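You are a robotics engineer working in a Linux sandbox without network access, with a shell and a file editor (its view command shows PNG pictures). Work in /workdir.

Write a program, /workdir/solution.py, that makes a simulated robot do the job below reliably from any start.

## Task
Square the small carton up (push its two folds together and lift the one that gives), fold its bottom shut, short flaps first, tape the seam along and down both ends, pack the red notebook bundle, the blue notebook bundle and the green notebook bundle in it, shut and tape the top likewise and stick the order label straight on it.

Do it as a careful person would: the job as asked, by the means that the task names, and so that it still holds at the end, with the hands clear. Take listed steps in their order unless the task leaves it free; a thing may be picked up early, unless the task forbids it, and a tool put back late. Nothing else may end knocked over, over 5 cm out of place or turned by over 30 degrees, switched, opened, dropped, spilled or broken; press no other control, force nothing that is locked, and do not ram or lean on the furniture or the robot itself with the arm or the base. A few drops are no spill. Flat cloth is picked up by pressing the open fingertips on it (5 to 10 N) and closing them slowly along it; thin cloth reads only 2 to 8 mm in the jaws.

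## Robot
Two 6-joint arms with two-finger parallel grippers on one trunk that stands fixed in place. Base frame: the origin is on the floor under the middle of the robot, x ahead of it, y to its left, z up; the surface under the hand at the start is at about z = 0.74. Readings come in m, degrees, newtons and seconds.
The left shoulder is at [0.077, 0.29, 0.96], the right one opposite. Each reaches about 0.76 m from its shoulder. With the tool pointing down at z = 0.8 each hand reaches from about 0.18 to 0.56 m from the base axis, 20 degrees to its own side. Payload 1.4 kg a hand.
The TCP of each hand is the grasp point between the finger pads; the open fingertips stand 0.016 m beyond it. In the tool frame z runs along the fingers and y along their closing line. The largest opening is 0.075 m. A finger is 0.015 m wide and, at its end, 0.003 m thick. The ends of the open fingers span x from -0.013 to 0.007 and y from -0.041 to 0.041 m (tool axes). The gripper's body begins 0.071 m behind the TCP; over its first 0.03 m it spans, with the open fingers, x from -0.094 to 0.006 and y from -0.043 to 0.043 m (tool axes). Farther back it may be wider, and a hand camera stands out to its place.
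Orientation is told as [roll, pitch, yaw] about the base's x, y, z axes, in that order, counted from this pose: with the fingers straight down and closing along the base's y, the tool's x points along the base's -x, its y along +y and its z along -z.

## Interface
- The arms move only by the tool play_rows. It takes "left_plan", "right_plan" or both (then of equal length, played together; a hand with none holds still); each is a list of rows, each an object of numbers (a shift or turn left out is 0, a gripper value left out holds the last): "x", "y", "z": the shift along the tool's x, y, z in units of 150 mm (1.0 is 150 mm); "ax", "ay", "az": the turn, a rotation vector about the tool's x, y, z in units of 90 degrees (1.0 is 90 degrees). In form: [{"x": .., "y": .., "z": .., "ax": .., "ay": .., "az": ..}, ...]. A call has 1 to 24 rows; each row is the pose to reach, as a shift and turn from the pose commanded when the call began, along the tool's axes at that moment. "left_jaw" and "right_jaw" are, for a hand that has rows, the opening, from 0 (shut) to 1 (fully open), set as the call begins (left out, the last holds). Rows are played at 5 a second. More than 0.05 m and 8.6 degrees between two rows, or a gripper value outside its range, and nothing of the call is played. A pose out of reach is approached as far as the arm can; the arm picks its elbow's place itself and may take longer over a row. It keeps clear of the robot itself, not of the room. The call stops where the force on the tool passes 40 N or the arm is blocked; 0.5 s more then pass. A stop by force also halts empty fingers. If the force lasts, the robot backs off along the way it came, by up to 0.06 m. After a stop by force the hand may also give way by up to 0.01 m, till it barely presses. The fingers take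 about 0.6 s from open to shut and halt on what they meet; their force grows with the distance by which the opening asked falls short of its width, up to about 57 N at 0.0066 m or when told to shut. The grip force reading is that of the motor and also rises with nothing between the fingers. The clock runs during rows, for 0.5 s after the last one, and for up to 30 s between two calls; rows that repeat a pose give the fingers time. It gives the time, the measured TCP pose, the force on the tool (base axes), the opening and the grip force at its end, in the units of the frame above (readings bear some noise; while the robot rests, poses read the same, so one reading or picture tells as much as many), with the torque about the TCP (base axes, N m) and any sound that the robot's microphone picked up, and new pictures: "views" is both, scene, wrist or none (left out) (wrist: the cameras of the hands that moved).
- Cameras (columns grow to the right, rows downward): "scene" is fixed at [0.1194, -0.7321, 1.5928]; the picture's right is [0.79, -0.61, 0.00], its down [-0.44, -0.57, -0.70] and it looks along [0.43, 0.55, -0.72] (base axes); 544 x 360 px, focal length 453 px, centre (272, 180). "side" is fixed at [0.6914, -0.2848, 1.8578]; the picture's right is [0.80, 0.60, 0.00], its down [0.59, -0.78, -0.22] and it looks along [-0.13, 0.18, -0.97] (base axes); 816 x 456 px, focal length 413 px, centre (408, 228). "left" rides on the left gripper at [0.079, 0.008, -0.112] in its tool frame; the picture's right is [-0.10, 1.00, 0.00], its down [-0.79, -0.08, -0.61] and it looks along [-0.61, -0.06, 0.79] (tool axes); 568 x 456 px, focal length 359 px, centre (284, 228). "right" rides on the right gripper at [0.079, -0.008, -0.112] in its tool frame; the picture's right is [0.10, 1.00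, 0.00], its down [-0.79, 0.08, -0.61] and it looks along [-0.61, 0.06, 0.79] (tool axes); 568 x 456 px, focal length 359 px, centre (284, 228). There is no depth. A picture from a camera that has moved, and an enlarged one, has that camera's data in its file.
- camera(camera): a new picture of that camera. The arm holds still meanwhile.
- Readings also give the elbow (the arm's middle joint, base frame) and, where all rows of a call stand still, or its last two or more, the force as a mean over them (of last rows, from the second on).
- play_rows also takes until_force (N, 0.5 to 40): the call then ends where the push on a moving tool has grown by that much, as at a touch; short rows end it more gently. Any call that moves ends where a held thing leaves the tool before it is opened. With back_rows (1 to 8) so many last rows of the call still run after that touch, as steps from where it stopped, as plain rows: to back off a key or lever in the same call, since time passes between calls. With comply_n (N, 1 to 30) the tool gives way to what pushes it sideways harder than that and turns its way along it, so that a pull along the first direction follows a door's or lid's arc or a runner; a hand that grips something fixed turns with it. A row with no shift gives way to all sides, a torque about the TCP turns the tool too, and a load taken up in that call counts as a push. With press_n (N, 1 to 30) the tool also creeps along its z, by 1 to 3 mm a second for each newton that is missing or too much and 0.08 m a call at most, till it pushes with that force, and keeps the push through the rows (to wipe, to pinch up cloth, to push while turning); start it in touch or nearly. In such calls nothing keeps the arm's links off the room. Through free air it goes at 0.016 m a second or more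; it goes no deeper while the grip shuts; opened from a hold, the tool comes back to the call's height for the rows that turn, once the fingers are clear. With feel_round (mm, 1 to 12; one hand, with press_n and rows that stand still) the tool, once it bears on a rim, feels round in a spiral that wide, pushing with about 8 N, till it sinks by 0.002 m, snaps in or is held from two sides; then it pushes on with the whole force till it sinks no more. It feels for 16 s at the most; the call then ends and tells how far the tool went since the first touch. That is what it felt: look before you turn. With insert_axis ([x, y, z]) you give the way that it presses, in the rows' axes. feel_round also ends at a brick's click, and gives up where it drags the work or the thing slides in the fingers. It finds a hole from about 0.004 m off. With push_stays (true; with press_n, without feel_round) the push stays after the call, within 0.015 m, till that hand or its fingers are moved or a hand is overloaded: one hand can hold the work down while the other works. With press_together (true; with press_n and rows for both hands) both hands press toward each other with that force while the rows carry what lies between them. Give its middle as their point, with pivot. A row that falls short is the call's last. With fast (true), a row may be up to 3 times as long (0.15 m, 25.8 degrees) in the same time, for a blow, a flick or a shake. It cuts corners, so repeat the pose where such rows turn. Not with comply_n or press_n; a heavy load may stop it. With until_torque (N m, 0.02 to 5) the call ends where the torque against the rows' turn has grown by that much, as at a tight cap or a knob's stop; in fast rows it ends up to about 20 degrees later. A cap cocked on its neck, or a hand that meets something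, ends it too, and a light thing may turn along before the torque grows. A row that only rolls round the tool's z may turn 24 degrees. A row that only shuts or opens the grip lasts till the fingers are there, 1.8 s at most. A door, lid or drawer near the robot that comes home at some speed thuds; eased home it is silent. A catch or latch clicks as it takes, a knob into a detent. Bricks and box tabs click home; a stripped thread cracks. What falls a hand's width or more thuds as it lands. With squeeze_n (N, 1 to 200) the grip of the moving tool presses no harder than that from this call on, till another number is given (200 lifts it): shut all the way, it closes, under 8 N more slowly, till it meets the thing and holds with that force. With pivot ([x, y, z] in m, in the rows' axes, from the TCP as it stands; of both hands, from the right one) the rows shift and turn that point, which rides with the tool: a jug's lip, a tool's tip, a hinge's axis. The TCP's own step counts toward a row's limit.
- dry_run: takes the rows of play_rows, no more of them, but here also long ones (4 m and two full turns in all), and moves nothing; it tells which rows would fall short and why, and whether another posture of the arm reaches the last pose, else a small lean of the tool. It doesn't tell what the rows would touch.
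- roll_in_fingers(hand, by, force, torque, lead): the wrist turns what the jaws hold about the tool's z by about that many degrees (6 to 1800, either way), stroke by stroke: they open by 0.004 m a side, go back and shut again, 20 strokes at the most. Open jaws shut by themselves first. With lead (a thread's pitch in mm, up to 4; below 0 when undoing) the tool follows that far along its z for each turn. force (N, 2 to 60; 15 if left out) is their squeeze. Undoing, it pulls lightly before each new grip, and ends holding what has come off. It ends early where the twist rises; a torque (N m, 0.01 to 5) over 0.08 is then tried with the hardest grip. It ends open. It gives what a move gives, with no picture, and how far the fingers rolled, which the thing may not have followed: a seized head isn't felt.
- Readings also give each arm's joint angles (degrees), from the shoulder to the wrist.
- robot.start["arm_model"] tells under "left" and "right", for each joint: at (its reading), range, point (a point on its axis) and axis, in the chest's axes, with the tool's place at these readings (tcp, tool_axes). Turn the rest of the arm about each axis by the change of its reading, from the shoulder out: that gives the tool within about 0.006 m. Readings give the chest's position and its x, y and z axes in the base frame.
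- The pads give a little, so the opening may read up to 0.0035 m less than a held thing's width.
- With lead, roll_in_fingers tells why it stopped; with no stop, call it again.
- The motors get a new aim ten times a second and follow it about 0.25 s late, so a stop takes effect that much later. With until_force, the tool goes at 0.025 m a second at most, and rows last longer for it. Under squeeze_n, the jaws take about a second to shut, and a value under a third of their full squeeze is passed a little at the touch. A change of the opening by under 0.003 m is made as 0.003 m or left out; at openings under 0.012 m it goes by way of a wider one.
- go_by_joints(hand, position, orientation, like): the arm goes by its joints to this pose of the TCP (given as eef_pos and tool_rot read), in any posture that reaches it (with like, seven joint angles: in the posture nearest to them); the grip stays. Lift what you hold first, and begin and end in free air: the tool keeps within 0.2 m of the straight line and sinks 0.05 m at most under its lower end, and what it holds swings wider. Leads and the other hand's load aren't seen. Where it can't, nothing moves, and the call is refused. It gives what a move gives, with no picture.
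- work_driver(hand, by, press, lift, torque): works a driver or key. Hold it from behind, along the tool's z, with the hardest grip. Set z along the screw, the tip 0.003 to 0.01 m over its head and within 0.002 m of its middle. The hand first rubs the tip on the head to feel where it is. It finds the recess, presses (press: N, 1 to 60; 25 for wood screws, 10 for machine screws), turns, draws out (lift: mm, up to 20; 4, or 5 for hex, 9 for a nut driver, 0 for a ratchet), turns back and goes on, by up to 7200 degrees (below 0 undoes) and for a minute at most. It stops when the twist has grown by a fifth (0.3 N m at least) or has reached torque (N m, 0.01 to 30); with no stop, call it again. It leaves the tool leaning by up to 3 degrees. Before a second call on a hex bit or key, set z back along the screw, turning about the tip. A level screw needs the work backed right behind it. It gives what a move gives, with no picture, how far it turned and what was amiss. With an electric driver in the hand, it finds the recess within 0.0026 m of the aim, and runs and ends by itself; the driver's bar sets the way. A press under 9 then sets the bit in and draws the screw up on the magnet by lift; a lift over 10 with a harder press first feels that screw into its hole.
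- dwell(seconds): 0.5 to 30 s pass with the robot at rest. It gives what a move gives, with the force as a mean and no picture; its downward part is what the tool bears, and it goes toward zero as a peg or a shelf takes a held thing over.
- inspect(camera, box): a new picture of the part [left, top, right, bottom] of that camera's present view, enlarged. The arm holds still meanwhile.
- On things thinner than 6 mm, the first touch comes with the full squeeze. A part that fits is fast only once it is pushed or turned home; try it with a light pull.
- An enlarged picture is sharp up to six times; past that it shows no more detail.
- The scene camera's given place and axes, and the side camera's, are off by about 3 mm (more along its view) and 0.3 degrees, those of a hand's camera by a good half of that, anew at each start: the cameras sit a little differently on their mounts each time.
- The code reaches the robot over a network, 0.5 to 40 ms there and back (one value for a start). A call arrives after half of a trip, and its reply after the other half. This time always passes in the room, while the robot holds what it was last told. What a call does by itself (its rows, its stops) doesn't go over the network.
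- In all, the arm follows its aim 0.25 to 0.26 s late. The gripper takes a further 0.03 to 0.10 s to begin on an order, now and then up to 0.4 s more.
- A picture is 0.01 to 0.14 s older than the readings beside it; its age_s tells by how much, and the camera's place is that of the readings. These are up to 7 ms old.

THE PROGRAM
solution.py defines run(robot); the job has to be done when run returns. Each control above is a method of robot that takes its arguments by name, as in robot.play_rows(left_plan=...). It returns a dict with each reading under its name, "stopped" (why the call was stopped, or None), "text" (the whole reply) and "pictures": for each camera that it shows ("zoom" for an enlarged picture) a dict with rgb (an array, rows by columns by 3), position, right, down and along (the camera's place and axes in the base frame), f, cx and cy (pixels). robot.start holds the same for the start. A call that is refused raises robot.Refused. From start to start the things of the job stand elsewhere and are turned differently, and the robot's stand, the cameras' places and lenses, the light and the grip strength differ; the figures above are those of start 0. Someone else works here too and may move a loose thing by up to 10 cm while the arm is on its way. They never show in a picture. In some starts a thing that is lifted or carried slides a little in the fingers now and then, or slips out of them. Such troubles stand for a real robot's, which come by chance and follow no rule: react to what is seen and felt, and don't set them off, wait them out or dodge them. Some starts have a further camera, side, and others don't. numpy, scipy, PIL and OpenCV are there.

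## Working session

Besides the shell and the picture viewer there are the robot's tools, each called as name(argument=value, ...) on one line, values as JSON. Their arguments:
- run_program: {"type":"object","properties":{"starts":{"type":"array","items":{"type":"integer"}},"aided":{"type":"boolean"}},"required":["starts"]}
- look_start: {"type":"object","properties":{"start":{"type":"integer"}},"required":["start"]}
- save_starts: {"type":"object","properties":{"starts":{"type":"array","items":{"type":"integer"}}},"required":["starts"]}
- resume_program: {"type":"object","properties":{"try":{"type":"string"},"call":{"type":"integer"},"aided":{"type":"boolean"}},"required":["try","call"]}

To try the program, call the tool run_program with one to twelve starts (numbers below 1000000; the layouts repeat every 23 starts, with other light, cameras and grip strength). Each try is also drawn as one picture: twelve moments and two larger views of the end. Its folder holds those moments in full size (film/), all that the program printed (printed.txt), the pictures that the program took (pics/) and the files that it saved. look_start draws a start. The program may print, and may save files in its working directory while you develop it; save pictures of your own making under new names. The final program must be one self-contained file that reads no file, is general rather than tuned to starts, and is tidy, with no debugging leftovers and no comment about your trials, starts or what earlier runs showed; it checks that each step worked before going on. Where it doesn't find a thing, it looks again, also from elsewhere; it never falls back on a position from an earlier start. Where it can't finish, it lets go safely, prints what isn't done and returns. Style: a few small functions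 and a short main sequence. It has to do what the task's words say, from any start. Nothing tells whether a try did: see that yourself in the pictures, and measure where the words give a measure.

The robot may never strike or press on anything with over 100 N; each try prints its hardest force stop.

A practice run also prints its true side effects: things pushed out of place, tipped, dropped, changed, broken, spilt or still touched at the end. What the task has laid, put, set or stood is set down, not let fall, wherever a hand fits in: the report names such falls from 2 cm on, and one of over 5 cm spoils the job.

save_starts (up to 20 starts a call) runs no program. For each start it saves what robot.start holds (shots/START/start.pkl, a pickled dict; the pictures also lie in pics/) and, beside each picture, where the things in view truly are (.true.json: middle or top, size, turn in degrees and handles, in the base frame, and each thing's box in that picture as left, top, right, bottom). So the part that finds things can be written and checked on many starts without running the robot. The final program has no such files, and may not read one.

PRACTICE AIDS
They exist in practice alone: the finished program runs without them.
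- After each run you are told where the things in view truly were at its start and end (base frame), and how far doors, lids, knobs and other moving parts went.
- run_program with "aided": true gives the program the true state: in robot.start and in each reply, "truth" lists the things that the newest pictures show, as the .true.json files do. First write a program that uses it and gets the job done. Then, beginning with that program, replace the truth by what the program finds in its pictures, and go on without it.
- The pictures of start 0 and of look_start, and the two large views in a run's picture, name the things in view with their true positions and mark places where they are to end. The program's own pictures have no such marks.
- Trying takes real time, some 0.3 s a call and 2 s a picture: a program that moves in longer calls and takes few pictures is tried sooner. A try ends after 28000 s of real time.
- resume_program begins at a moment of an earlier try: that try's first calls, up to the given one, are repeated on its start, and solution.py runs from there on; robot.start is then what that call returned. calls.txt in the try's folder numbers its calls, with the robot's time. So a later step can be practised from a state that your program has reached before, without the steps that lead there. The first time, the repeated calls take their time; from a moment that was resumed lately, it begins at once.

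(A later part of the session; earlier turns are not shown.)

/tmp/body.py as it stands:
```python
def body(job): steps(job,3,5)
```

run_program(starts=[200,201,202,203,204,205,206,207], aided=false)

```text
start 200: the program ran to its end; ended at 1095 s after 735 calls; force stops 0; side effects: none; picture: runs/093_start200/film.png
truly, at the start (base frame, m): small carton middle [0.5, -0.195, 0.742], turned -122.0 degrees; notebook bundle middle [0.428, 0.045, 0.786], turned -137.0 degrees; small carton inside top [0.458, -0.169, 0.823], turned -122.0 degrees; notebook bundle middle [0.328, 0.266, 0.786], turned 31.0 degrees; notebook bundle middle [0.54, 0.195, 0.786], turned -73.0 degrees; order label middle [0.587, 0.069, 0.815], turned -84.0 degrees; small carton front bottom flap middle [0.419, -0.144, 0.742], turned to 0.0 degrees (shut 90.0, open 0.0); small carton left bottom flap middle [0.438, -0.121, 0.748], turned to 0.0 degrees (shut 90.0, open 0.0); small carton back bottom flap middle [0.334, -0.28, 0.751], turned to 0.0 degrees (shut 90.0, open 0.0); small carton right bottom flap middle [0.321, -0.307, 0.745], turned to -0.0 degrees (shut 90.0, open 0.0); small carton left wall middle [0.516, -0.17, 0.748], turned to 2.0 degrees (shut 90.0, open 0.0); small carton back wall middle [0.416, -0.331, 0.751], turned to 178.0 degrees (shut 90.0, open 0.0); small carton right wall middle [0.4, -0.356, 0.745], turned to 2.0 degrees (shut 90.0, open 0.0); label feeder middle [0.613, 0.072, 0.777], turned -84.0 degrees; small carton left top flap middle [0.595, -0.219, 0.748], turned to 0.0 degrees (shut 90.0, open 0.0); small carton front top flap middle [0.582, -0.246, 0.742], turned to 0.0 degrees (shut 90.0, open 0.0)
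truly, at the end (base frame, m): small carton middle [0.491, -0.224, 0.797], turned -79.0 degrees; notebook bundle middle [0.415, -0.296, 0.793], turned -80.0 degrees; small carton inside top [0.411, -0.24, 0.748], turned -79.0 degrees; notebook bundle middle [0.405, -0.243, 0.79], turned 101.0 degrees; notebook bundle middle [0.394, -0.19, 0.793], turned -81.0 degrees; order label middle [0.455, -0.235, 0.855], turned -170.0 degrees; small carton right top flap middle [0.424, -0.312, 0.849], turned to 89.9 degrees (shut 90.0, open 0.0); small carton back top flap middle [0.371, -0.252, 0.853], turned to 90.2 degrees (shut 90.0, open 0.0); small carton right wall middle [0.432, -0.352, 0.797], turned to 88.3 degrees (shut 90.0, open 0.0); small carton back wall middle [0.331, -0.26, 0.797], turned to 91.7 degrees (shut 90.0, open 0.0); small carton front top flap middle [0.451, -0.232, 0.853], turned to 90.2 degrees (shut 90.0, open 0.0); red tape gun middle [0.445, -0.573, 0.769], turned 7.0 degrees; small carton left top flap middle [0.398, -0.172, 0.849], turned to 89.9 degrees (shut 90.0, open 0.0); small carton back bottom flap middle [0.371, -0.252, 0.742], turned to 90.0 degrees (shut 90.0, open 0.0); small carton front bottom flap middle [0.451, -0.232, 0.742], turned to 90.0 degrees (shut 90.0, open 0.0); small carton left wall middle [0.389, -0.132, 0.797], turned to 88.3 degrees (shut 90.0, open 0.0)
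truly, parts that move: small carton front bottom flap turns from 90 (shut) to 0 (open) degrees: 0 at the start, 0 to 90.3 on the way, 90 at the end; small carton left bottom flap turns from 90 (shut) to 0 (open) degrees: 0 at the start, 0 to 116.6 on the way, 89.7 at the end; small carton back bottom flap turns from 90 (shut) to 0 (open) degrees: 0 at the start, 0 to 90.3 on the way, 90 at the end; small carton right bottom flap turns from 90 (shut) to 0 (open) degrees: -0 at the start, -0 to 117.6 on the way, 89.7 at the end; small carton left wall turns from 90 (shut) to 0 (open) degrees: 2 at the start, 2 to 135 on the way, 88.3 at the end; small carton back wall turns from 90 (shut) to 0 (open) degrees: 178 at the start, 45 to 178 on the way, 91.7 at the end; small carton right wall turns from 90 (shut) to 0 (open) degrees: 2 at the start, 2 to 135 on the way, 88.3 at the end; small carton left top flap turns from 90 (shut) to 0 (open) degrees: 0 at the start, 0 to 95.5 on the way, 89.9 at the end
The carton is packed, taped and labelled.

start 201: the program ran to its end; ended at 1070 s after 705 calls; force stops 0; side effects: none; picture: runs/093_start201/film.png
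truly, at the start (base frame, m): notebook bundle middle [0.514, -0.004, 0.786], turned 71.0 degrees; small carton inside top [0.475, -0.185, 0.823], turned -90.0 degrees; notebook bundle middle [0.384, 0.102, 0.786], turned -72.0 degrees; notebook bundle middle [0.603, 0.188, 0.786], turned -73.0 degrees; order label middle [0.666, 0.021, 0.815], turned -73.0 degrees; small carton left bottom flap middle [0.432, -0.154, 0.748], turned to 0.0 degrees (shut 90.0, open 0.0); small carton front bottom flap middle [0.428, -0.185, 0.742], turned to 0.0 degrees (shut 90.0, open 0.0); small carton back bottom flap middle [0.428, -0.344, 0.751], turned to 0.0 degrees (shut 90.0, open 0.0); small carton left wall middle [0.524, -0.155, 0.748], turned to 2.0 degrees (shut 90.0, open 0.0); small carton back wall middle [0.524, -0.345, 0.751], turned to 178.0 degrees (shut 90.0, open 0.0); small carton left top flap middle [0.617, -0.155, 0.748], turned to 0.0 degrees (shut 90.0, open 0.0); small carton front top flap middle [0.62, -0.185, 0.742], turned to 0.0 degrees (shut 90.0, open 0.0)
truly, at the end (base frame, m): small carton middle [0.496, -0.27, 0.797], turned -77.0 degrees; notebook bundle middle [0.435, -0.345, 0.793], turned 102.0 degrees; notebook bundle middle [0.411, -0.288, 0.79], turned -73.0 degrees; notebook bundle middle [0.39, -0.238, 0.793], turned -76.0 degrees; order label middle [0.458, -0.28, 0.855], turned -167.0 degrees; small carton left top flap middle [0.401, -0.22, 0.849], turned to 89.9 degrees (shut 90.0, open 0.0); small carton back top flap middle [0.377, -0.301, 0.853], turned to 90.2 degrees (shut 90.0, open 0.0); small carton right top flap middle [0.431, -0.359, 0.849], turned to 89.9 degrees (shut 90.0, open 0.0); small carton front top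 flap middle [0.456, -0.279, 0.853], turned to 90.2 degrees (shut 90.0, open 0.0); small carton left wall middle [0.391, -0.181, 0.797], turned to 88.4 degrees (shut 90.0, open 0.0); small carton back wall middle [0.337, -0.31, 0.797], turned to 91.6 degrees (shut 90.0, open 0.0); small carton right wall middle [0.441, -0.399, 0.797], turned to 88.4 degrees (shut 90.0, open 0.0); small carton left bottom flap middle [0.401, -0.22, 0.745], turned to 89.7 degrees (shut 90.0, open 0.0); small carton back bottom flap middle [0.377, -0.301, 0.742], turned to 90.0 degrees (shut 90.0, open 0.0); small carton front bottom flap middle [0.456, -0.279, 0.742], turned to 90.0 degrees (shut 90.0, open 0.0); red tape gun middle [0.349, -0.647, 0.769], turned 21.0 degrees
truly, parts that move: small carton left bottom flap turns from 90 (shut) to 0 (open) degrees: 0 at the start, -0.3 to 114.7 on the way, 89.7 at the end; small carton front bottom flap turns from 90 (shut) to 0 (open) degrees: 0 at the start, 0 to 90.3 on the way, 90 at the end; small carton back bottom flap turns from 90 (shut) to 0 (open) degrees: 0 at the start, 0 to 90.3 on the way, 90 at the end; small carton left wall turns from 90 (shut) to 0 (open) degrees: 2 at the start, 2 to 135 on the way, 88.4 at the end; small carton back wall turns from 90 (shut) to 0 (open) degrees: 178 at the start, 45 to 178 on the way, 91.6 at the end; small carton left top flap turns from 90 (shut) to 0 (open) degrees: 0 at the start, 0 to 95.7 on the way, 89.9 at the end; small carton front top flap turns from 90 (shut) to 0 (open) degrees: 0 at the start, -1.6 to 90.3 on the way, 90.2 at the end; small carton back top flap turns from 90 (shut) to 0 (open) degrees: 0 at the start, -5 to 90.3 on the way, 90.2 at the end
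Stopped: the carton does not stand as it should. Not done: labelling it, putting the tape gun back.

start 202: the program ran to its end; ended at 356 s after 231 calls; force stops 0; side effects: none; picture: runs/093_start202/film.png
truly, at the start (base frame, m): small carton middle [0.37, -0.079, 0.742], turned -97.0 degrees; notebook bundle middle [0.525, 0.337, 0.786], turned -83.0 degrees; small carton inside top [0.32, -0.073, 0.823], turned -97.0 degrees; notebook bundle middle [0.405, 0.162, 0.786], turned -46.0 degrees; notebook bundle middle [0.361, 0.326, 0.786], turned -76.0 degrees; order label middle [0.625, 0.206, 0.815], turned -98.0 degrees; small carton left bottom flap middle [0.281, -0.038, 0.748], turned to 0.0 degrees (shut 90.0, open 0.0); small carton front bottom flap middle [0.274, -0.068, 0.742], turned to 0.0 degrees (shut 90.0, open 0.0); small carton left wall middle [0.373, -0.049, 0.748], turned to 2.0 degrees (shut 90.0, open 0.0); small carton back bottom flap middle [0.255, -0.227, 0.751], turned to 0.0 degrees (shut 90.0, open 0.0); small carton back wall middle [0.351, -0.238, 0.751], turned to 178.0 degrees (shut 90.0, open 0.0); small carton left top flap middle [0.465, -0.06, 0.748], turned to 0.0 degrees (shut 90.0, open 0.0); small carton right bottom flap middle [0.256, -0.257, 0.745], turned to -0.0 degrees (shut 90.0, open 0.0); small carton front top flap middle [0.465, -0.09, 0.742], turned to 0.0 degrees (shut 90.0, open 0.0); small carton right wall middle [0.347, -0.268, 0.745], turned to 2.0 degrees (shut 90.0, open 0.0); small carton back top flap middle [0.447, -0.249, 0.751], turned to 0.0 degrees (shut 90.0, open 0.0)
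truly, at the end (base frame, m): small carton middle [0.389, -0.077, 0.742], turned -96.0 degrees; notebook bundle middle [0.525, 0.337, 0.786], turned -83.0 degrees; small carton inside top [0.34, -0.072, 0.823], turned -96.0 degrees; notebook bundle middle [0.404, 0.189, 0.786], turned -91.0 degrees; notebook bundle middle [0.361, 0.326, 0.786], turned -76.0 degrees; order label middle [0.625, 0.206, 0.815], turned -98.0 degrees; small carton left wall middle [0.392, -0.047, 0.748], turned to 2.0 degrees (shut 90.0, open 0.0); small carton left bottom flap middle [0.3, -0.037, 0.748], turned to 0.0 degrees (shut 90.0, open 0.0); small carton right wall middle [0.37, -0.266, 0.745], turned to 2.0 degrees (shut 90.0, open 0.0); small carton left top flap middle [0.484, -0.056, 0.748], turned to 0.0 degrees (shut 90.0, open 0.0); small carton front bottom flap middle [0.293, -0.067, 0.742], turned to 0.0 degrees (shut 90.0, open 0.0); small carton back wall middle [0.373, -0.236, 0.751], turned to 178.0 degrees (shut 90.0, open 0.0); small carton right bottom flap middle [0.278, -0.256, 0.745], turned to -0.0 degrees (shut 90.0, open 0.0); small carton right top flap middle [0.462, -0.275, 0.745], turned to -0.0 degrees (shut 90.0, open 0.0); small carton back bottom flap middle [0.277, -0.226, 0.751], turned to 0.0 degrees (shut 90.0, open 0.0); small carton back top flap middle [0.469, -0.246, 0.751], turned to 0.0 degrees (shut 90.0, open 0.0)
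truly, parts that move: small carton left bottom flap turns from 90 (shut) to 0 (open) degrees: 0 at the start, 0 to 0 on the way, 0 at the end; small carton front bottom flap turns from 90 (shut) to 0 (open) degrees: 0 at the start, 0 to 0 on the way, 0 at the end; small carton left wall turns from 90 (shut) to 0 (open) degrees: 2 at the start, 2 to 2 on the way, 2 at the end; small carton back bottom flap turns from 90 (shut) to 0 (open) degrees: 0 at the start, 0 to 0 on the way, 0 at the end; small carton back wall turns from 90 (shut) to 0 (open) degrees: 178 at the start, 178 to 178 on the way, 178 at the end; small carton left top flap turns from 90 (shut) to 0 (open) degrees: 0 at the start, 0 to 0 on the way, 0 at the end; small carton right bottom flap turns from 90 (shut) to 0 (open) degrees: -0 at the start, -0 to -0 on the way, -0 at the end; small carton front top flap turns from 90 (shut) to 0 (open) degrees: 0 at the start, 0 to 0 on the way, 0 at the end
Stopped: the carton would not open. Not done: squaring the carton up, standing it on its head, folding its bottom, taping its bottom, standing it upright, packing the bundles, folding its top, taping its top, labelling it, putting the tape gun back.

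start 203: the program ran to its end; ended at 1117 s after 725 calls; force stops 0; side effects: none; picture: runs/093_start203/film.png
truly, at the start (base frame, m): small carton middle [0.502, -0.051, 0.742], turned -90.0 degrees; notebook bundle middle [0.347, 0.089, 0.786], turned -71.0 degrees; small carton inside top [0.452, -0.051, 0.823], turned -90.0 degrees; notebook bundle middle [0.343, 0.173, 0.786], turned -87.0 degrees; notebook bundle middle [0.404, 0.319, 0.786], turned -28.0 degrees; order label middle [0.575, 0.16, 0.815], turned -84.0 degrees; small carton front bottom flap middle [0.406, -0.051, 0.742], turned to 0.0 degrees (shut 90.0, open 0.0); small carton left bottom flap middle [0.409, -0.021, 0.748], turned to 0.0 degrees (shut 90.0, open 0.0); small carton back bottom flap middle [0.407, -0.211, 0.751], turned to 0.0 degrees (shut 90.0, open 0.0); small carton right bottom flap middle [0.411, -0.241, 0.745], turned to -0.0 degrees (shut 90.0, open 0.0); small carton left wall middle [0.502, -0.021, 0.748], turned to 2.0 degrees (shut 90.0, open 0.0); small carton back wall middle [0.503, -0.211, 0.751], turned to 178.0 degrees (shut 90.0, open 0.0); small carton right wall middle [0.503, -0.241, 0.745], turned to 2.0 degrees (shut 90.0, open 0.0); small carton left top flap middle [0.594, -0.02, 0.748], turned to 0.0 degrees (shut 90.0, open 0.0); label feeder middle [0.601, 0.163, 0.777], turned -84.0 degrees; small carton front top flap middle [0.598, -0.05, 0.742], turned to 0.0 degrees (shut 90.0, open 0.0)
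truly, at the end (base frame, m): small carton middle [0.491, -0.227, 0.797], turned -76.0 degrees; notebook bundle middle [0.429, -0.301, 0.793], turned -77.0 degrees; notebook bundle middle [0.405, -0.245, 0.79], turned -77.0 degrees; notebook bundle middle [0.394, -0.192, 0.793], turned -77.0 degrees; order label middle [0.445, -0.24, 0.855], turned -166.0 degrees; small carton right top flap middle [0.429, -0.318, 0.849], turned to 89.9 degrees (shut 90.0, open 0.0); small carton back top flap middle [0.373, -0.261, 0.853], turned to 90.2 degrees (shut 90.0, open 0.0); small carton right wall middle [0.439, -0.358, 0.797], turned to 88.4 degrees (shut 90.0, open 0.0); small carton back wall middle [0.334, -0.271, 0.797], turned to 91.6 degrees (shut 90.0, open 0.0); small carton front top flap middle [0.452, -0.237, 0.853], turned to 90.2 degrees (shut 90.0, open 0.0); red tape gun middle [0.453, -0.453, 0.769], turned 20.0 degrees; small carton left top flap middle [0.396, -0.18, 0.849], turned to 89.9 degrees (shut 90.0, open 0.0); small carton back bottom flap middle [0.373, -0.261, 0.742], turned to 90.0 degrees (shut 90.0, open 0.0); small carton front bottom flap middle [0.452, -0.237, 0.742], turned to 90.0 degrees (shut 90.0, open 0.0); label feeder middle [0.601, 0.163, 0.777], turned -84.0 degrees; small carton left wall middle [0.385, -0.141, 0.797], turned to 88.4 degrees (shut 90.0, open 0.0)
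truly, parts that move: small carton front bottom flap turns from 90 (shut) to 0 (open) degrees: 0 at the start, 0 to 90.3 on the way, 90 at the end; small carton left bottom flap turns from 90 (shut) to 0 (open) degrees: 0 at the start, -0.4 to 114.4 on the way, 89.7 at the end; small carton back bottom flap turns from 90 (shut) to 0 (open) degrees: 0 at the start, 0 to 90.3 on the way, 90 at the end; small carton right bottom flap turns from 90 (shut) to 0 (open) degrees: -0 at the start, -0 to 115 on the way, 89.7 at the end; small carton left wall turns from 90 (shut) to 0 (open) degrees: 2 at the start, 2 to 135 on the way, 88.4 at the end; small carton back wall turns from 90 (shut) to 0 (open) degrees: 178 at the start, 45 to 178 on the way, 91.6 at the end; small carton right wall turns from 90 (shut) to 0 (open) degrees: 2 at the start, 2 to 135 on the way, 88.4 at the end; small carton left top flap turns from 90 (shut) to 0 (open) degrees: 0 at the start, -1.1 to 95.8 on the way, 89.9 at the end
The carton is packed, taped and labelled.

start 204: the program ran to its end; ended at 1073 s after 700 calls; force stops 0; side effects: none; picture: runs/093_start204/film.png
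truly, at the start (base frame, m): small carton middle [0.485, -0.095, 0.742], turned -90.0 degrees; notebook bundle middle [0.404, 0.153, 0.786], turned 47.0 degrees; small carton inside top [0.435, -0.095, 0.823], turned -90.0 degrees; notebook bundle middle [0.385, 0.306, 0.786], turned -21.0 degrees; notebook bundle middle [0.503, 0.339, 0.786], turned 178.0 degrees; order label middle [0.64, 0.15, 0.815], turned -90.0 degrees; small carton left bottom flap middle [0.393, -0.065, 0.748], turned to 0.0 degrees (shut 90.0, open 0.0); small carton front bottom flap middle [0.389, -0.095, 0.742], turned to 0.0 degrees (shut 90.0, open 0.0); small carton left wall middle [0.485, -0.065, 0.748], turned to 2.0 degrees (shut 90.0, open 0.0); small carton back bottom flap middle [0.389, -0.255, 0.751], turned to 0.0 degrees (shut 90.0, open 0.0); small carton right bottom flap middle [0.393, -0.285, 0.745], turned to -0.0 degrees (shut 90.0, open 0.0); small carton back wall middle [0.485, -0.255, 0.751], turned to 178.0 degrees (shut 90.0, open 0.0); small carton left top flap middle [0.577, -0.065, 0.748], turned to 0.0 degrees (shut 90.0, open 0.0); small carton right wall middle [0.485, -0.285, 0.745], turned to 2.0 degrees (shut 90.0, open 0.0); small carton front top flap middle [0.581, -0.095, 0.742], turned to 0.0 degrees (shut 90.0, open 0.0); small carton back top flap middle [0.581, -0.255, 0.751], turned to 0.0 degrees (shut 90.0, open 0.0)
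truly, at the end (base frame, m): small carton middle [0.496, -0.224, 0.797], turned -78.0 degrees; notebook bundle middle [0.425, -0.297, 0.793], turned 101.0 degrees; small carton inside top [0.416, -0.241, 0.748], turned -78.0 degrees; notebook bundle middle [0.41, -0.242, 0.79], turned -77.0 degrees; notebook bundle middle [0.401, -0.19, 0.793], turned 101.0 degrees; order label middle [0.453, -0.235, 0.855], turned -169.0 degrees; small carton right top flap middle [0.431, -0.313, 0.849], turned to 89.9 degrees (shut 90.0, open 0.0); small carton back top flap middle [0.377, -0.253, 0.853], turned to 90.2 degrees (shut 90.0, open 0.0); small carton right wall middle [0.44, -0.352, 0.797], turned to 88.5 degrees (shut 90.0, open 0.0); small carton back wall middle [0.337, -0.262, 0.797], turned to 91.5 degrees (shut 90.0, open 0.0); small carton front top flap middle [0.457, -0.232, 0.853], turned to 90.2 degrees (shut 90.0, open 0.0); small carton left top flap middle [0.403, -0.173, 0.849], turned to 89.9 degrees (shut 90.0, open 0.0); red tape gun middle [0.518, -0.512, 0.769], turned 10.0 degrees; small carton back bottom flap middle [0.377, -0.253, 0.742], turned to 90.0 degrees (shut 90.0, open 0.0); small carton front bottom flap middle [0.457, -0.232, 0.742], turned to 90.0 degrees (shut 90.0, open 0.0); small carton left wall middle [0.393, -0.134, 0.797], turned to 88.5 degrees (shut 90.0, open 0.0)
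truly, parts that move: small carton left bottom flap turns from 90 (shut) to 0 (open) degrees: 0 at the start, 0 to 116.1 on the way, 89.7 at the end; small carton front bottom flap turns from 90 (shut) to 0 (open) degrees: 0 at the start, 0 to 90.3 on the way, 90 at the end; small carton left wall turns from 90 (shut) to 0 (open) degrees: 2 at the start, 2 to 135 on the way, 88.5 at the end; small carton back bottom flap turns from 90 (shut) to 0 (open) degrees: 0 at the start, 0 to 90.3 on the way, 90 at the end; small carton right bottom flap turns from 90 (shut) to 0 (open) degrees: -0 at the start, -0.1 to 115.9 on the way, 89.7 at the end; small carton back wall turns from 90 (shut) to 0 (open) degrees: 178 at the start, 45 to 178 on the way, 91.5 at the end; small carton left top flap turns from 90 (shut) to 0 (open) degrees: 0 at the start, 0 to 95.5 on the way, 89.9 at the end; small carton right wall turns from 90 (shut) to 0 (open) degrees: 2 at the start, 2 to 135 on the way, 88.5 at the end
The carton is packed, taped and labelled.

start 205: the program ran to its end; ended at 1085 s after 721 calls; force stops 0; side effects: none; picture: runs/093_start205/film.png
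truly, at the start (base frame, m): notebook bundle middle [0.342, 0.143, 0.786], turned -71.0 degrees; small carton inside top [0.445, -0.027, 0.823], turned -108.0 degrees; notebook bundle middle [0.341, 0.307, 0.786], turned 167.0 degrees; notebook bundle middle [0.492, 0.345, 0.786], turned -21.0 degrees; order label middle [0.628, 0.191, 0.815], turned -98.0 degrees; small carton back bottom flap middle [0.352, -0.165, 0.751], turned to 0.0 degrees (shut 90.0, open 0.0); small carton front bottom flap middle [0.4, -0.013, 0.742], turned to 0.0 degrees (shut 90.0, open 0.0); small carton right bottom flap middle [0.346, -0.195, 0.745], turned to -0.0 degrees (shut 90.0, open 0.0); small carton left bottom flap middle [0.413, 0.015, 0.748], turned to 0.0 degrees (shut 90.0, open 0.0); small carton back wall middle [0.444, -0.194, 0.751], turned to 178.0 degrees (shut 90.0, open 0.0); small carton right wall middle [0.434, -0.223, 0.745], turned to 2.0 degrees (shut 90.0, open 0.0); small carton left wall middle [0.501, -0.013, 0.748], turned to 2.0 degrees (shut 90.0, open 0.0); small carton back top flap middle [0.535, -0.224, 0.751], turned to 0.0 degrees (shut 90.0, open 0.0); small carton front top flap middle [0.584, -0.071, 0.742], turned to 0.0 degrees (shut 90.0, open 0.0); small carton left top flap middle [0.589, -0.041, 0.748], turned to 0.0 degrees (shut 90.0, open 0.0); label feeder middle [0.654, 0.187, 0.777], turned -98.0 degrees
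truly, at the end (base frame, m): small carton middle [0.492, -0.223, 0.797], turned -78.0 degrees; notebook bundle middle [0.421, -0.294, 0.793], turned -80.0 degrees; small carton inside top [0.412, -0.24, 0.748], turned -78.0 degrees; notebook bundle middle [0.411, -0.24, 0.79], turned 104.0 degrees; notebook bundle middle [0.401, -0.187, 0.793], turned -79.0 degrees; order label middle [0.447, -0.234, 0.855], turned -169.0 degrees; small carton right top flap middle [0.426, -0.312, 0.849], turned to 89.9 degrees (shut 90.0, open 0.0); small carton back top flap middle [0.373, -0.252, 0.853], turned to 90.2 degrees (shut 90.0, open 0.0); small carton right wall middle [0.435, -0.351, 0.797], turned to 88.5 degrees (shut 90.0, open 0.0); small carton back wall middle [0.333, -0.26, 0.797], turned to 91.5 degrees (shut 90.0, open 0.0); small carton front top flap middle [0.452, -0.231, 0.853], turned to 90.2 degrees (shut 90.0, open 0.0); red tape gun middle [0.451, -0.507, 0.769], turned -7.0 degrees; small carton left top flap middle [0.399, -0.172, 0.849], turned to 89.9 degrees (shut 90.0, open 0.0); small carton back bottom flap middle [0.373, -0.252, 0.742], turned to 90.0 degrees (shut 90.0, open 0.0); small carton front bottom flap middle [0.452, -0.231, 0.742], turned to 90.0 degrees (shut 90.0, open 0.0); small carton left wall middle [0.39, -0.132, 0.797], turned to 88.5 degrees (shut 90.0, open 0.0)
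truly, parts that move: small carton back bottom flap turns from 90 (shut) to 0 (open) degrees: 0 at the start, 0 to 90.3 on the way, 90 at the end; small carton front bottom flap turns from 90 (shut) to 0 (open) degrees: 0 at the start, 0 to 90.3 on the way, 90 at the end; small carton right bottom flap turns from 90 (shut) to 0 (open) degrees: -0 at the start, -0 to 115.2 on the way, 89.7 at the end; small carton left bottom flap turns from 90 (shut) to 0 (open) degrees: 0 at the start, 0 to 115 on the way, 89.7 at the end; small carton back wall turns from 90 (shut) to 0 (open) degrees: 178 at the start, 45 to 178 on the way, 91.5 at the end; small carton right wall turns from 90 (shut) to 0 (open) degrees: 2 at the start, 2 to 135 on the way, 88.5 at the end; small carton left wall turns from 90 (shut) to 0 (open) degrees: 2 at the start, 2 to 135 on the way, 88.5 at the end; small carton back top flap turns from 90 (shut) to 0 (open) degrees: 0 at the start, -4.6 to 90.3 on the way, 90.2 at the end
The carton is packed, taped and labelled.

start 206: the program ran to its end; ended at 1003 s after 687 calls; force stops 2, the hardest at 43 N; side effects: order carton back bottom is still touched; order carton front bottom is still touched; picture: runs/093_start206/film.png
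truly, at the start (base frame, m): small carton middle [0.449, -0.283, 0.742], turned -102.0 degrees; notebook bundle middle [0.368, -0.086, 0.786], turned 112.0 degrees; small carton inside top [0.401, -0.272, 0.823], turned -102.0 degrees; notebook bundle middle [0.42, 0.001, 0.786], turned -94.0 degrees; notebook bundle middle [0.41, 0.108, 0.786], turned 49.0 degrees; order label middle [0.634, 0.042, 0.815], turned -101.0 degrees; small carton left bottom flap middle [0.365, -0.234, 0.748], turned to 0.0 degrees (shut 90.0, open 0.0); small carton front bottom flap middle [0.355, -0.262, 0.742], turned to 0.0 degrees (shut 90.0, open 0.0); small carton left wall middle [0.456, -0.253, 0.748], turned to 2.0 degrees (shut 90.0, open 0.0); small carton back bottom flap middle [0.321, -0.418, 0.751], turned to 0.0 degrees (shut 90.0, open 0.0); small carton right bottom flap middle [0.318, -0.449, 0.745], turned to -0.0 degrees (shut 90.0, open 0.0); small carton back wall middle [0.415, -0.439, 0.751], turned to 178.0 degrees (shut 90.0, open 0.0); small carton left top flap middle [0.546, -0.273, 0.748], turned to 0.0 degrees (shut 90.0, open 0.0); small carton front top flap middle [0.543, -0.304, 0.742], turned to 0.0 degrees (shut 90.0, open 0.0); small carton right wall middle [0.408, -0.469, 0.745], turned to 2.0 degrees (shut 90.0, open 0.0); small carton back top flap middle [0.509, -0.46, 0.751], turned to 0.0 degrees (shut 90.0, open 0.0)
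truly, at the end (base frame, m): small carton middle [0.233, 0.305, 0.841], turned -3.0 degrees; notebook bundle middle [0.271, 0.226, 0.761], turned 180.0 degrees; notebook bundle middle [0.243, 0.223, 0.815], turned 0.0 degrees; notebook bundle middle [0.223, 0.238, 0.857], turned -180.0 degrees; order label middle [0.634, 0.042, 0.815], turned -101.0 degrees; small carton left top flap middle [0.248, 0.226, 0.929], turned to 86.7 degrees (shut 90.0, open 0.0); small carton left wall middle [0.181, 0.226, 0.94], turned to 88.5 degrees (shut 90.0, open 0.0); small carton back top flap middle [0.318, 0.143, 0.885], turned to 2.6 degrees (shut 90.0, open 0.0); small carton front top flap middle [0.315, 0.288, 0.883], turned to 24.2 degrees (shut 90.0, open 0.0); small carton left bottom flap middle [0.154, 0.226, 0.88], turned to 89.7 degrees (shut 90.0, open 0.0); small carton back wall middle [0.232, 0.141, 0.841], turned to 91.5 degrees (shut 90.0, open 0.0); small carton right top flap middle [0.317, 0.22, 0.804], turned to 80.4 degrees (shut 90.0, open 0.0); small carton back bottom flap middle [0.183, 0.182, 0.814], turned to 89.9 degrees (shut 90.0, open 0.0); small carton front bottom flap middle [0.183, 0.264, 0.816], turned to 89.9 degrees (shut 90.0, open 0.0); small carton right wall middle [0.284, 0.22, 0.741], turned to 88.5 degrees (shut 90.0, open 0.0); parts bin middle [0.27, 0.54, 1.093], turned 0.0 degrees
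truly, parts that move: small carton left bottom flap turns from 90 (shut) to 0 (open) degrees: 0 at the start, 0 to 114.9 on the way, 89.7 at the end; small carton front bottom flap turns from 90 (shut) to 0 (open) degrees: 0 at the start, 0 to 90.3 on the way, 89.9 at the end; small carton left wall turns from 90 (shut) to 0 (open) degrees: 2 at the start, 2 to 135 on the way, 88.5 at the end; small carton back bottom flap turns from 90 (shut) to 0 (open) degrees: 0 at the start, 0 to 90.3 on the way, 89.9 at the end; small carton right bottom flap turns from 90 (shut) to 0 (open) degrees: -0 at the start, -0 to 115.5 on the way, 89.7 at the end; small carton back wall turns from 90 (shut) to 0 (open) degrees: 178 at the start, 45 to 178 on the way, 91.5 at the end; small carton left top flap turns from 90 (shut) to 0 (open) degrees: 0 at the start, 0 to 95.5 on the way, 86.7 at the end; small carton front top flap turns from 90 (shut) to 0 (open) degrees: 0 at the start, -0.8 to 53.9 on the way, 24.2 at the end
Stopped: the carton does not stand as it should. Not done: taping its top, labelling it, putting the tape gun back.

start 207: the program ran to its end; ended at 575 s after 401 calls; force stops 0; side effects: none; picture: runs/093_start207/film.png
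truly, at the start (base frame, m): small carton middle [0.442, -0.168, 0.742], turned -74.0 degrees; notebook bundle middle [0.429, 0.022, 0.786], turned -90.0 degrees; small carton inside top [0.394, -0.181, 0.823], turned -74.0 degrees; notebook bundle middle [0.371, 0.231, 0.786], turned 138.0 degrees; notebook bundle middle [0.54, 0.28, 0.786], turned -16.0 degrees; order label middle [0.613, 0.068, 0.815], turned -113.0 degrees; small carton left bottom flap middle [0.345, -0.164, 0.748], turned to 0.0 degrees (shut 90.0, open 0.0); small carton front bottom flap middle [0.349, -0.194, 0.742], turned to 0.0 degrees (shut 90.0, open 0.0); small carton left wall middle [0.434, -0.139, 0.748], turned to 2.0 degrees (shut 90.0, open 0.0); small carton back bottom flap middle [0.393, -0.348, 0.751], turned to 0.0 degrees (shut 90.0, open 0.0); small carton left top flap middle [0.523, -0.114, 0.748], turned to 0.0 degrees (shut 90.0, open 0.0); small carton front top flap middle [0.535, -0.142, 0.742], turned to 0.0 degrees (shut 90.0, open 0.0); small carton back wall middle [0.485, -0.322, 0.751], turned to 178.0 degrees (shut 90.0, open 0.0); small carton back top flap middle [0.578, -0.296, 0.751], turned to 0.0 degrees (shut 90.0, open 0.0); label feeder middle [0.636, 0.057, 0.777], turned -113.0 degrees
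truly, at the end (base frame, m): small carton middle [0.511, -0.148, 0.742], turned -98.0 degrees; notebook bundle middle [0.42, 0.338, 0.786], turned -110.0 degrees; small carton inside top [0.462, -0.142, 0.823], turned -98.0 degrees; notebook bundle middle [0.371, 0.231, 0.786], turned 138.0 degrees; notebook bundle middle [0.54, 0.28, 0.786], turned -16.0 degrees; order label middle [0.613, 0.068, 0.815], turned -113.0 degrees; small carton back wall middle [0.51, -0.154, 0.905], turned to 92.4 degrees (shut 90.0, open 0.0); small carton back bottom flap middle [0.455, -0.147, 0.865], turned to 90.1 degrees (shut 90.0, open 0.0); small carton right wall middle [0.496, -0.262, 0.824], turned to 87.6 degrees (shut 90.0, open 0.0); small carton back top flap middle [0.605, -0.167, 0.905], turned to 0.8 degrees (shut 90.0, open 0.0); small carton right top flap middle [0.587, -0.274, 0.823], turned to 0.7 degrees (shut 90.0, open 0.0); small carton left bottom flap middle [0.468, -0.074, 0.822], turned to 89.9 degrees (shut 90.0, open 0.0); small carton left wall middle [0.525, -0.04, 0.824], turned to 87.6 degrees (shut 90.0, open 0.0); small carton front bottom flap middle [0.456, -0.141, 0.782], turned to 90.1 degrees (shut 90.0, open 0.0); small carton left top flap middle [0.617, -0.053, 0.824], turned to 0.1 degrees (shut 90.0, open 0.0); small carton front top flap middle [0.606, -0.161, 0.742], turned to 0.8 degrees (shut 90.0, open 0.0)
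truly, parts that move: small carton left bottom flap turns from 90 (shut) to 0 (open) degrees: 0 at the start, 0 to 113.5 on the way, 89.9 at the end; small carton front bottom flap turns from 90 (shut) to 0 (open) degrees: 0 at the start, 0 to 90.3 on the way, 90.1 at the end; small carton left wall turns from 90 (shut) to 0 (open) degrees: 2 at the start, 2 to 135 on the way, 87.6 at the end; small carton back bottom flap turns from 90 (shut) to 0 (open) degrees: 0 at the start, 0 to 90.3 on the way, 90.1 at the end; small carton left top flap turns from 90 (shut) to 0 (open) degrees: 0 at the start, 0 to 0.1 on the way, 0.1 at the end; small carton front top flap turns from 90 (shut) to 0 (open) degrees: 0 at the start, -0.9 to 3.2 on the way, 0.8 at the end; small carton back wall turns from 90 (shut) to 0 (open) degrees: 178 at the start, 45 to 178 on the way, 92.4 at the end; small carton back top flap turns from 90 (shut) to 0 (open) degrees: 0 at the start, -4.6 to 2 on the way, 0.8 at the end
Stopped: row 2 steps farther than a row can; nothing moved. Not done: standing it upright, packing the bundles, folding its top, taping its top, labelling it, putting the tape gun back.
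```

```bash
cd /workdir && cat dev/harness.py dev/body.py dev/stubs.py; ls runs/093_start201 runs/093_start201/pics | head -30; tail -12 runs/093_start201/calls.txt | cut -c1-200
```

```text
# ======== dev harness ========
import pickle, glob, os, sys, traceback
np.set_printoptions(precision=3, suppress=True, linewidth=170)
class Tap:
    """passes calls on, keeps the last reply and the truth"""
    def __init__(s, robot): s.r = robot; s.start = robot.start; s.Refused = robot.Refused; s.last = robot.start; s.truth = {}; s.eat(robot.start)
    def eat(s, r):
        s.last = r; s.fresh = r.get('truth') or []; s.time = r.get('time', vars(s).get('time', 0))
        for t in s.fresh: s.truth[t['name']] = t
        if 'time' in r: vars(s).setdefault('hist', []).append((s.time, [f.name for f in traceback.extract_stack() if 'solution' in f.filename][2:-2], s.fresh, {k: v for k, v in r.items() if k.startswith(('left_', 'right_', 'heard'))}))
        for k in r:
            if 'reach' in k or 'leant' in k or (k == 'heard' and set(str(r[k])) - set('rip, ')) or 'stopped in' in k: print('  NOTE %.0f' % s.time, k[:24], str(r[k])[:150], r.get('stopped'))
    def __getattr__(s, k):
        def call(**kw): assert len(s.hist) < 2200; r = getattr(s.r, k)(**kw); s.eat(r); return r
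        return call
    def __reduce__(s): return (str, ('robot',))
def hinges(T): return ' '.join(''.join(w[0] if w != 'back' else 'k' for w in t['name'].split()[2:]) + '=%d' % t['now'] for t in sorted(T, key=lambda t: t['name']) if 'now' in t and abs(t['now']) > 2.9 and 'right wall' not in t['name'] and 'back wall' not in t['name'])
def tr(name): return TAP.truth.get(name)
def true_carton():
    T = {t['name']: t for t in TAP.fresh}
    for a, b in (('small carton left wall', 'small carton right wall'), ('small carton', 'small carton back wall')):
        if a in T and b in T: return (np.array(T[a]['centre']) + T[b]['centre']) / 2
def now(tag='', hands=''):
    t = next((t for t in TAP.fresh if t['name'] == 'small carton'), None)
    print(tag, hinges(TAP.fresh), true_carton(), t and (t['yaw'] + 90, t['tilt']), *['%s %s e%s F%s' % (h[0], JOB.hands[h].now.p, ((JOB.hands[h].now.p - JOB.hands[h].aim.p) * 1e3).round(), JOB.hands[h].force.round()) for h in SIDE if h[0] in hands])
def snap(P, rad=.2, cam='side'):
    v = JOB.eyes.view(cam, JOB.eyes.fixed[cam]); m, k = v.pixels(np.array(P)), v.f * rad / norm(P - v.pose.p)
    TAP.inspect(camera=cam, box=np.clip([m - k, m + k], 0, v.light.shape[::-1]).astype(int).ravel().tolist())
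def run(robot):
    global TAP, JOB
    TAP = Tap(robot)
    if RESUME:
        JOB = loadjob(RESUME); JOB.hands.robot = JOB.eyes.robot = TAP
    else: JOB = Job(TAP)
    out = sys.stdout; real = type(robot).__name__ != 'Fake'
    if real: sys.stdout = open('log.txt', 'w', buffering=1)
    try: body(JOB)
    except Exception as e:
        for f in {out, sys.stdout}: print('FAILED', repr(e), [f.name for f in traceback.extract_tb(e.__traceback__)][2:], traceback.extract_tb(e.__traceback__)[-1].lineno, file=f)
    mark('end'); sys.stdout = out
    if real: pickle.dump(TAP.hist, open('hist.pkl', 'wb'))
def steps(job, first=0, last=99):
    for k, (step, _) in list(enumerate(STEPS))[first:last + 1]: print('==', k, step.__name__, '%.0f' % TAP.time); mark(str(k)); step(job)
def freeze(o):
    if isinstance(o, (Pose, Stance)): return {'__c': type(o).__name__, 'v': tuple(o)}
    if isinstance(o, (Tap, View)): return None
    if type(o).__name__ in ('Job', 'Hands', 'Eyes', 'Arm', 'View'): return {'__c': type(o).__name__, 'v': {k: freeze(v) for k, v in vars(o).items() if not (k == 'hands' and type(o).__name__ == 'Eyes')}}
    if isinstance(o, dict): return {k: freeze(v) for k, v in o.items()}
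    return type(o)(map(freeze, o)) if type(o) in (list, tuple) else o
def thaw(o):
    if isinstance(o, dict) and '__c' in o:
        if o['__c'] in ('Pose', 'Stance'): return globals()[o['__c']](*o['v'])
        x = object.__new__(globals()[o['__c']]); vars(x).update(thaw(o['v'])); return x
    if isinstance(o, dict): return {k: thaw(v) for k, v in o.items()}
    return type(o)(map(thaw, o)) if type(o) in (list, tuple) else o
def mark(name):
    thaw(pickle.loads(pickle.dumps(freeze(JOB))))
    if type(TAP.r).__name__ != 'Fake' and not os.path.exists('state_%s.pkl' % name): pickle.dump((TAP.time, freeze(JOB)), open('state_%s.pkl' % name, 'wb'))
def loadjob(f):
    Arm.tip = Pose(FINGERTIP); job = thaw(pickle.load(open(f, 'rb'))[1]); job.eyes.hands = job.hands; return job
# --
def log(*a): now(' '.join('%.4g' % x if isinstance(x, float) else str(x) for x in a), os.environ.get('HANDS', 'lr'))
def spy(name, tell):
    f = globals()[name]
    def g(*a, **k): r = f(*a, **k); print(' ', name, '%.0fs' % TAP.time, *tell(r, *a)); return r
    globals()[name] = g
Arm.adrift = False
def pp(P): return '(%.3f %.3f %.1f)' % (*P.p[:2], P.yaw)
spy('seek', lambda r, *a: (a[2], pp(r)))
spy('sight_gun', lambda r, *a: ('%.2f' % r[1],))
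spy('fit_carton', lambda r, *a: (r[0], '%.2f' % r[1]))
spy('fit_flat', lambda r, *a: r)
spy('calibrate', lambda r, *a: r)
spy('find_carton', lambda r, *a: (pp(JOB.carton), 'skew %.1f' % JOB.skew, r, 'true', true_carton(), [t['yaw'] + 90 for t in TAP.fresh if t['name'] == 'small carton'], hinges(TAP.fresh)))
def obstacles(job): return {k: v for k, v in dict(feeder=(job.label, FEEDER), gun=(job.gun, GUN_ROLL), **{c: (p, BUNDLE) for c, p in job.bundles.items()}).items() if v[0] is not None}
def true_gun(G):
    t = tr('red tape gun')
    def mk(x): return Pose(G.p + x[:3], rot(x[3:], 57.3) @ G.R)
    def res(x):
        P = mk(x); a = P.R[:, 0]
        return np.r_[(P.at([-.137, .06, 0]) - t['centre']) * 1e3, (P.at([-.23, .0435, 0]) - t['handles'][0]) * 1e3, np.degrees(np.arccos(P.R[2, 2])) - t['tilt'], 57 * (a[1] * cos(t['yaw']) - a[0] * sin(t['yaw'])), x[3:] * 30]
    return mk(least_squares(res, np.zeros(6)).x)
def true_frame():
    T = {t['name']: t for t in TAP.fresh}; c = true_carton()
    if c is None: return None
    if 'small carton left wall' in T and 'small carton right wall' in T: y = unit(np.subtract(T['small carton left wall']['centre'], T['small carton right wall']['centre']))
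    else: y = rot(Z, T['small carton']['yaw']) @ X
    y = y * np.sign(y[1]); x = unit(np.cross(y, Z)); return Pose(c + .058 * np.cross(x, y), np.column_stack([x, y, np.cross(x, y)]))
def true_lid(lid):
    F = true_frame(); return F and 'true %.0f %.1f' % (1e3 * lid.local(F.p)[0], F.yaw - lid.yaw)
def gunrep(tag, lid, pic=False):
    arm = JOB.hands.right; G = arm.now._replace(R=arm.now.R @ gun_grip(.19, 20, 180).R.T)
    if pic: snap(G.p, .12, pic)
    T = true_gun(G @ Pose(-GUN_ROLLER)) @ Pose(GUN_ROLLER) if any(t['name'] == 'red tape gun' for t in TAP.fresh) else G; c = true_carton()
    print(tag, 'aim', (lid.local(arm.aim.p) * 1e3).round(), 'read', (lid.local(G.p) * 1e3).round(), 'true', (lid.local(T.p) * 1e3).round(), 'n', (T.R[:, 2] @ lid.R).round(2), 'lean %.0f' % np.degrees(np.arctan2(T.R[2, 1], -T.R[2, 0])), 'c', c is not None and (lid.local(c) * 1e3).round(), 'REL', true_frame() and (true_frame().local(T.p) * 1e3).round(), hinges(TAP.fresh), JOB.hands.heard); JOB.hands.heard = ''
def tgun(t):
    def mk(x,R): return Pose(np.array(t['centre'])+x[:3],rot(x[3:],57.3)@R)@Pose(-np.array([-.137,.06,0]))
    def res(x,R):
        P=mk(x,R); a=P.R[:,0]; h=abs(P.R[2])@[.307,.125,.058]
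        return np.r_[x[:3]*1e3,(P.at([-.23,.0435,0])-t['handles'][0])*1e3,np.degrees(np.arccos(np.clip(P.R[2,2],-1,1)))-t['tilt'],57*(a[1]*cos(t['yaw'])-a[0]*sin(t['yaw'])),(h-np.ptp(t['foot_top_z']))*500 if 'foot_top_z' in t else 0,1e3*min(0,P.at(GUN_ROLL)[:,2].min()-.737)]
    S=[(least_squares(res,np.r_[0,0,0,.01,.01,.01],args=(R,),x_scale=[.001]*3+[.1]*3),R) for R in [rot(Z,t['yaw'])@rot(Y,np.degrees(np.arcsin(unit(np.subtract(t['handles'][0],t['centre']))[2])))@rot(X,a*np.clip(t['tilt'],3,177)) for a in (1,-1)]]
    s,R=min(S,key=lambda s:s[0].cost); return mk(s.x,R)
def gunlog(tag):
    JOB.eyes.take('right'); TAP.camera(camera='scene'); t = tr('red tape gun'); G = tgun(t); arm = JOB.hands.right
    print(tag, 'tcp in gun', (G.local(arm.tool(arm.q).p) * 1e3).round(), 'x', G.R[:, 0].round(2), 'z', G.R[:, 2].round(2), 'nose', G.at(GUN_ROLLER), 'w', arm.width, 'e', ((arm.now.p - arm.aim.p) * 1e3).round(), JOB.hands.heard); JOB.hands.heard = ''
def drop_gun(job, f):
    hands, arm = job.hands, job.hands.right; lid = job.lid
    take_gun(job, job.gun @ TAPING_GRIP); arm.carry(arm.weight, arm.weight_at, Pose(FINGERTIP + TAPING_GRIP.local(GUN_ROLLER)))
    W = gun_way(job, lid) + [rolling(lid, -END - 0.02, -0.058, 2)]
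    if f > 6: W = W[:-1] + [rolling(lid, END + 0.05, 0.04, 15), rolling(lid, 0.05, 0.05, 10), rolling(lid @ Pose(-0.1 * X), -END - 0.035, 0.04, 8)][::-1]
    hands.go(right=W[:int(f) + 1] + [W[int(f)].toward(W[int(f) + 1], f % 1)])
    arm.weight = 0; hands.grip('right', WIDE); arm.carry(); raise Slipped()
SQ = 7
def gunerr(r, *a):
    if not tr('red tape gun'): return ()
    G = tgun(tr('red tape gun')); return 'true mid', G.at(GUN_MIDDLE), '%.0f' % G.yaw, G.R[2].round(2), 'tail err', ((r.at(GUN_TAIL) - G.at(GUN_TAIL)) * 1e3).round(), '%.0f deg' % norm(rotvec(r.R.T @ G.R))
spy('find_gun', gunerr)
def body(job): steps(job)
def calibrate(eyes, views, flat): return flat, 0
def circle_views(job, name, target): return []
GUNS={14:(.863,-.605,16),18:(.663,-.456,10),21:(.584,-.587,-7),22:(.713,-.666,21),2:(.615,-.603,10),5:(.628,-.72,-6),9:(.627,-.696,-6)}
def fit_flat(views):
    if JOB.flat: return np.r_[JOB.flat.p[:2],JOB.flat.yaw],1
    T=TAP.start['truth']; t=next(t for t in T if t['name']=='small carton left wall'); b=next(t for t in T if t['name']=='small carton back wall'); u=unit(np.subtract(t['centre'],b['centre']))
    return np.r_[(t['centre']-.11*u)[:2],heading(u)-90],1
def sight_gun(job,target,turn):
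    t=tr('red tape gun'); look_down(job,'right',target,turn)
    if JOB.gun is not None: return (JOB.gun if abs(JOB.gun.p[2]-.769)<.002 else tgun(0)),1
    return on_table(*GUNS.get(TAP.r.n) or (np.r_[(t['handles'][0]-rot(Z,t['yaw'])@[-.23,.0435,0])[:2],t['yaw']] if t else GUNS[2]),GUN_HEIGHT),1
def fit_label(view): t=tr('order label'); return Sighting(on_table(*t['centre'][:2],t['yaw']+90,LABEL_HEIGHT),1)
def fit_bundle(view,c):
    if c in JOB.bundles: return Sighting(JOB.bundles[c],1)
    B=[t for t in TAP.start['truth'] if t['name']=='notebook bundle']+[dict(centre=[.35,.33],yaw=90),dict(centre=[.5,.33],yaw=90)]; t=B[list(BUNDLE_COLOURS).index(c)]; return Sighting(on_table(*t['centre'][:2],t['yaw']+90,BUNDLE_HEIGHT),1)
def table_edge(views,n,*a): return {14:(.385,.39),22:(.288,.286),9:(.234,.29)}.get(TAP.r.n,(.235,.34))[int(n[1])]
def find_carton(job,guess,*stances):
    job.stance=upper,lower,lying=(stances or [job.stance])[0]
    globals()['SHAPE']=block((-.136,.136),(-.114,.114),(0,.168)) if lying else block((-.084,.084),(-.114,.114),(0,.112+.08*cos(lower)+.08*cos(min(upper))))
    job.carton=on_table(*guess.p[:2],guess.yaw)
    carton_views(job,guess.p+.09*Z); job.skew=0; return 1
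GUN_NOSE = block((-0.06, 0.013), (-0.013, 0.035), (-0.029, 0.029))
def tape_seen(job): return [view_from_side(job, name, job.lid.at(side * HALF_LENGTH * Y - 0.04 * Z), 0.27) for name, side in SIDE.items()]
Eyes.take=lambda s,n:None
Eyes.enlarged=lambda s,*a:[]
Hands.grip0=Hands.grip
def grip(s,name,w,**k): return s.grip0(name,w or (.0435 if name=='left' else .021),**k) if {'pick','right_gun'} & {f.name for f in traceback.extract_stack()} else s.grip0(name,w,**k)
Hands.grip=grip
GUNB = np.array([(0, 0, n, .014) for n in (-.016, .016)] + [(-.03, .018, 0, .028), (-.103, .063, 0, .056)] + [(a, .0435, 0, .018) for a in (-.17, -.2, -.23, -.255, -.278)])
pick0=pick
def pick(job,name,aim,width,opening,still,*a): return pick0(job,name,aim,width,opening,lambda v:True,*a)
class NoView:
    clear=np.ones(2)
    def shows(s,c): pass
Eyes.take=lambda s,n:NoView()
def blobs(*a): return JOB.carton.at([(0,y,0) for y in (-.052,0,.056)])[:,:2]
def gunlog(tag): pass
RNG=np.random.default_rng(0)
def tgun(t): return on_table(RNG.uniform(.4,.58),RNG.uniform(-.6,-.42),RNG.uniform(0,360),.029)@Pose(ZERO,rot(X,180*RNG.integers(2)))@Pose(-GUN_MIDDLE)
def label_on_feeder(job): return job.hands.left.width>.01
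def label_seen(*a): return True
def fit_seam(view,lid): return Sighting(lid,1.)
def band_edges(view,m,*a): return np.zeros(len(m))
runs/093_start201:
calls.txt
film
film.png
pics
printed.txt
solution.py

runs/093_start201/pics:
000_left.json
000_left.png
000_right.json
000_right.png
000_scene.json
000_scene.png
000_side.json
000_side.png
003_right.json
003_right.png
006_right.json
006_right.png
008_right.json
008_right.png
010_right.json
010_right.png
013_right.json
013_right.png
015_right.json
015_right.png
018_right.json
694 1061.9 s inspect
695 1062.0 s inspect
696 1063.3 s play_rows
697 1063.3 s camera
698 1064.5 s play_rows
699 1064.5 s camera
700 1064.5 s inspect
701 1064.5 s inspect
702 1066.5 s play_rows
703 1067.2 s play_rows
704 1068.9 s play_rows
705 1069.6 s play_rows
```

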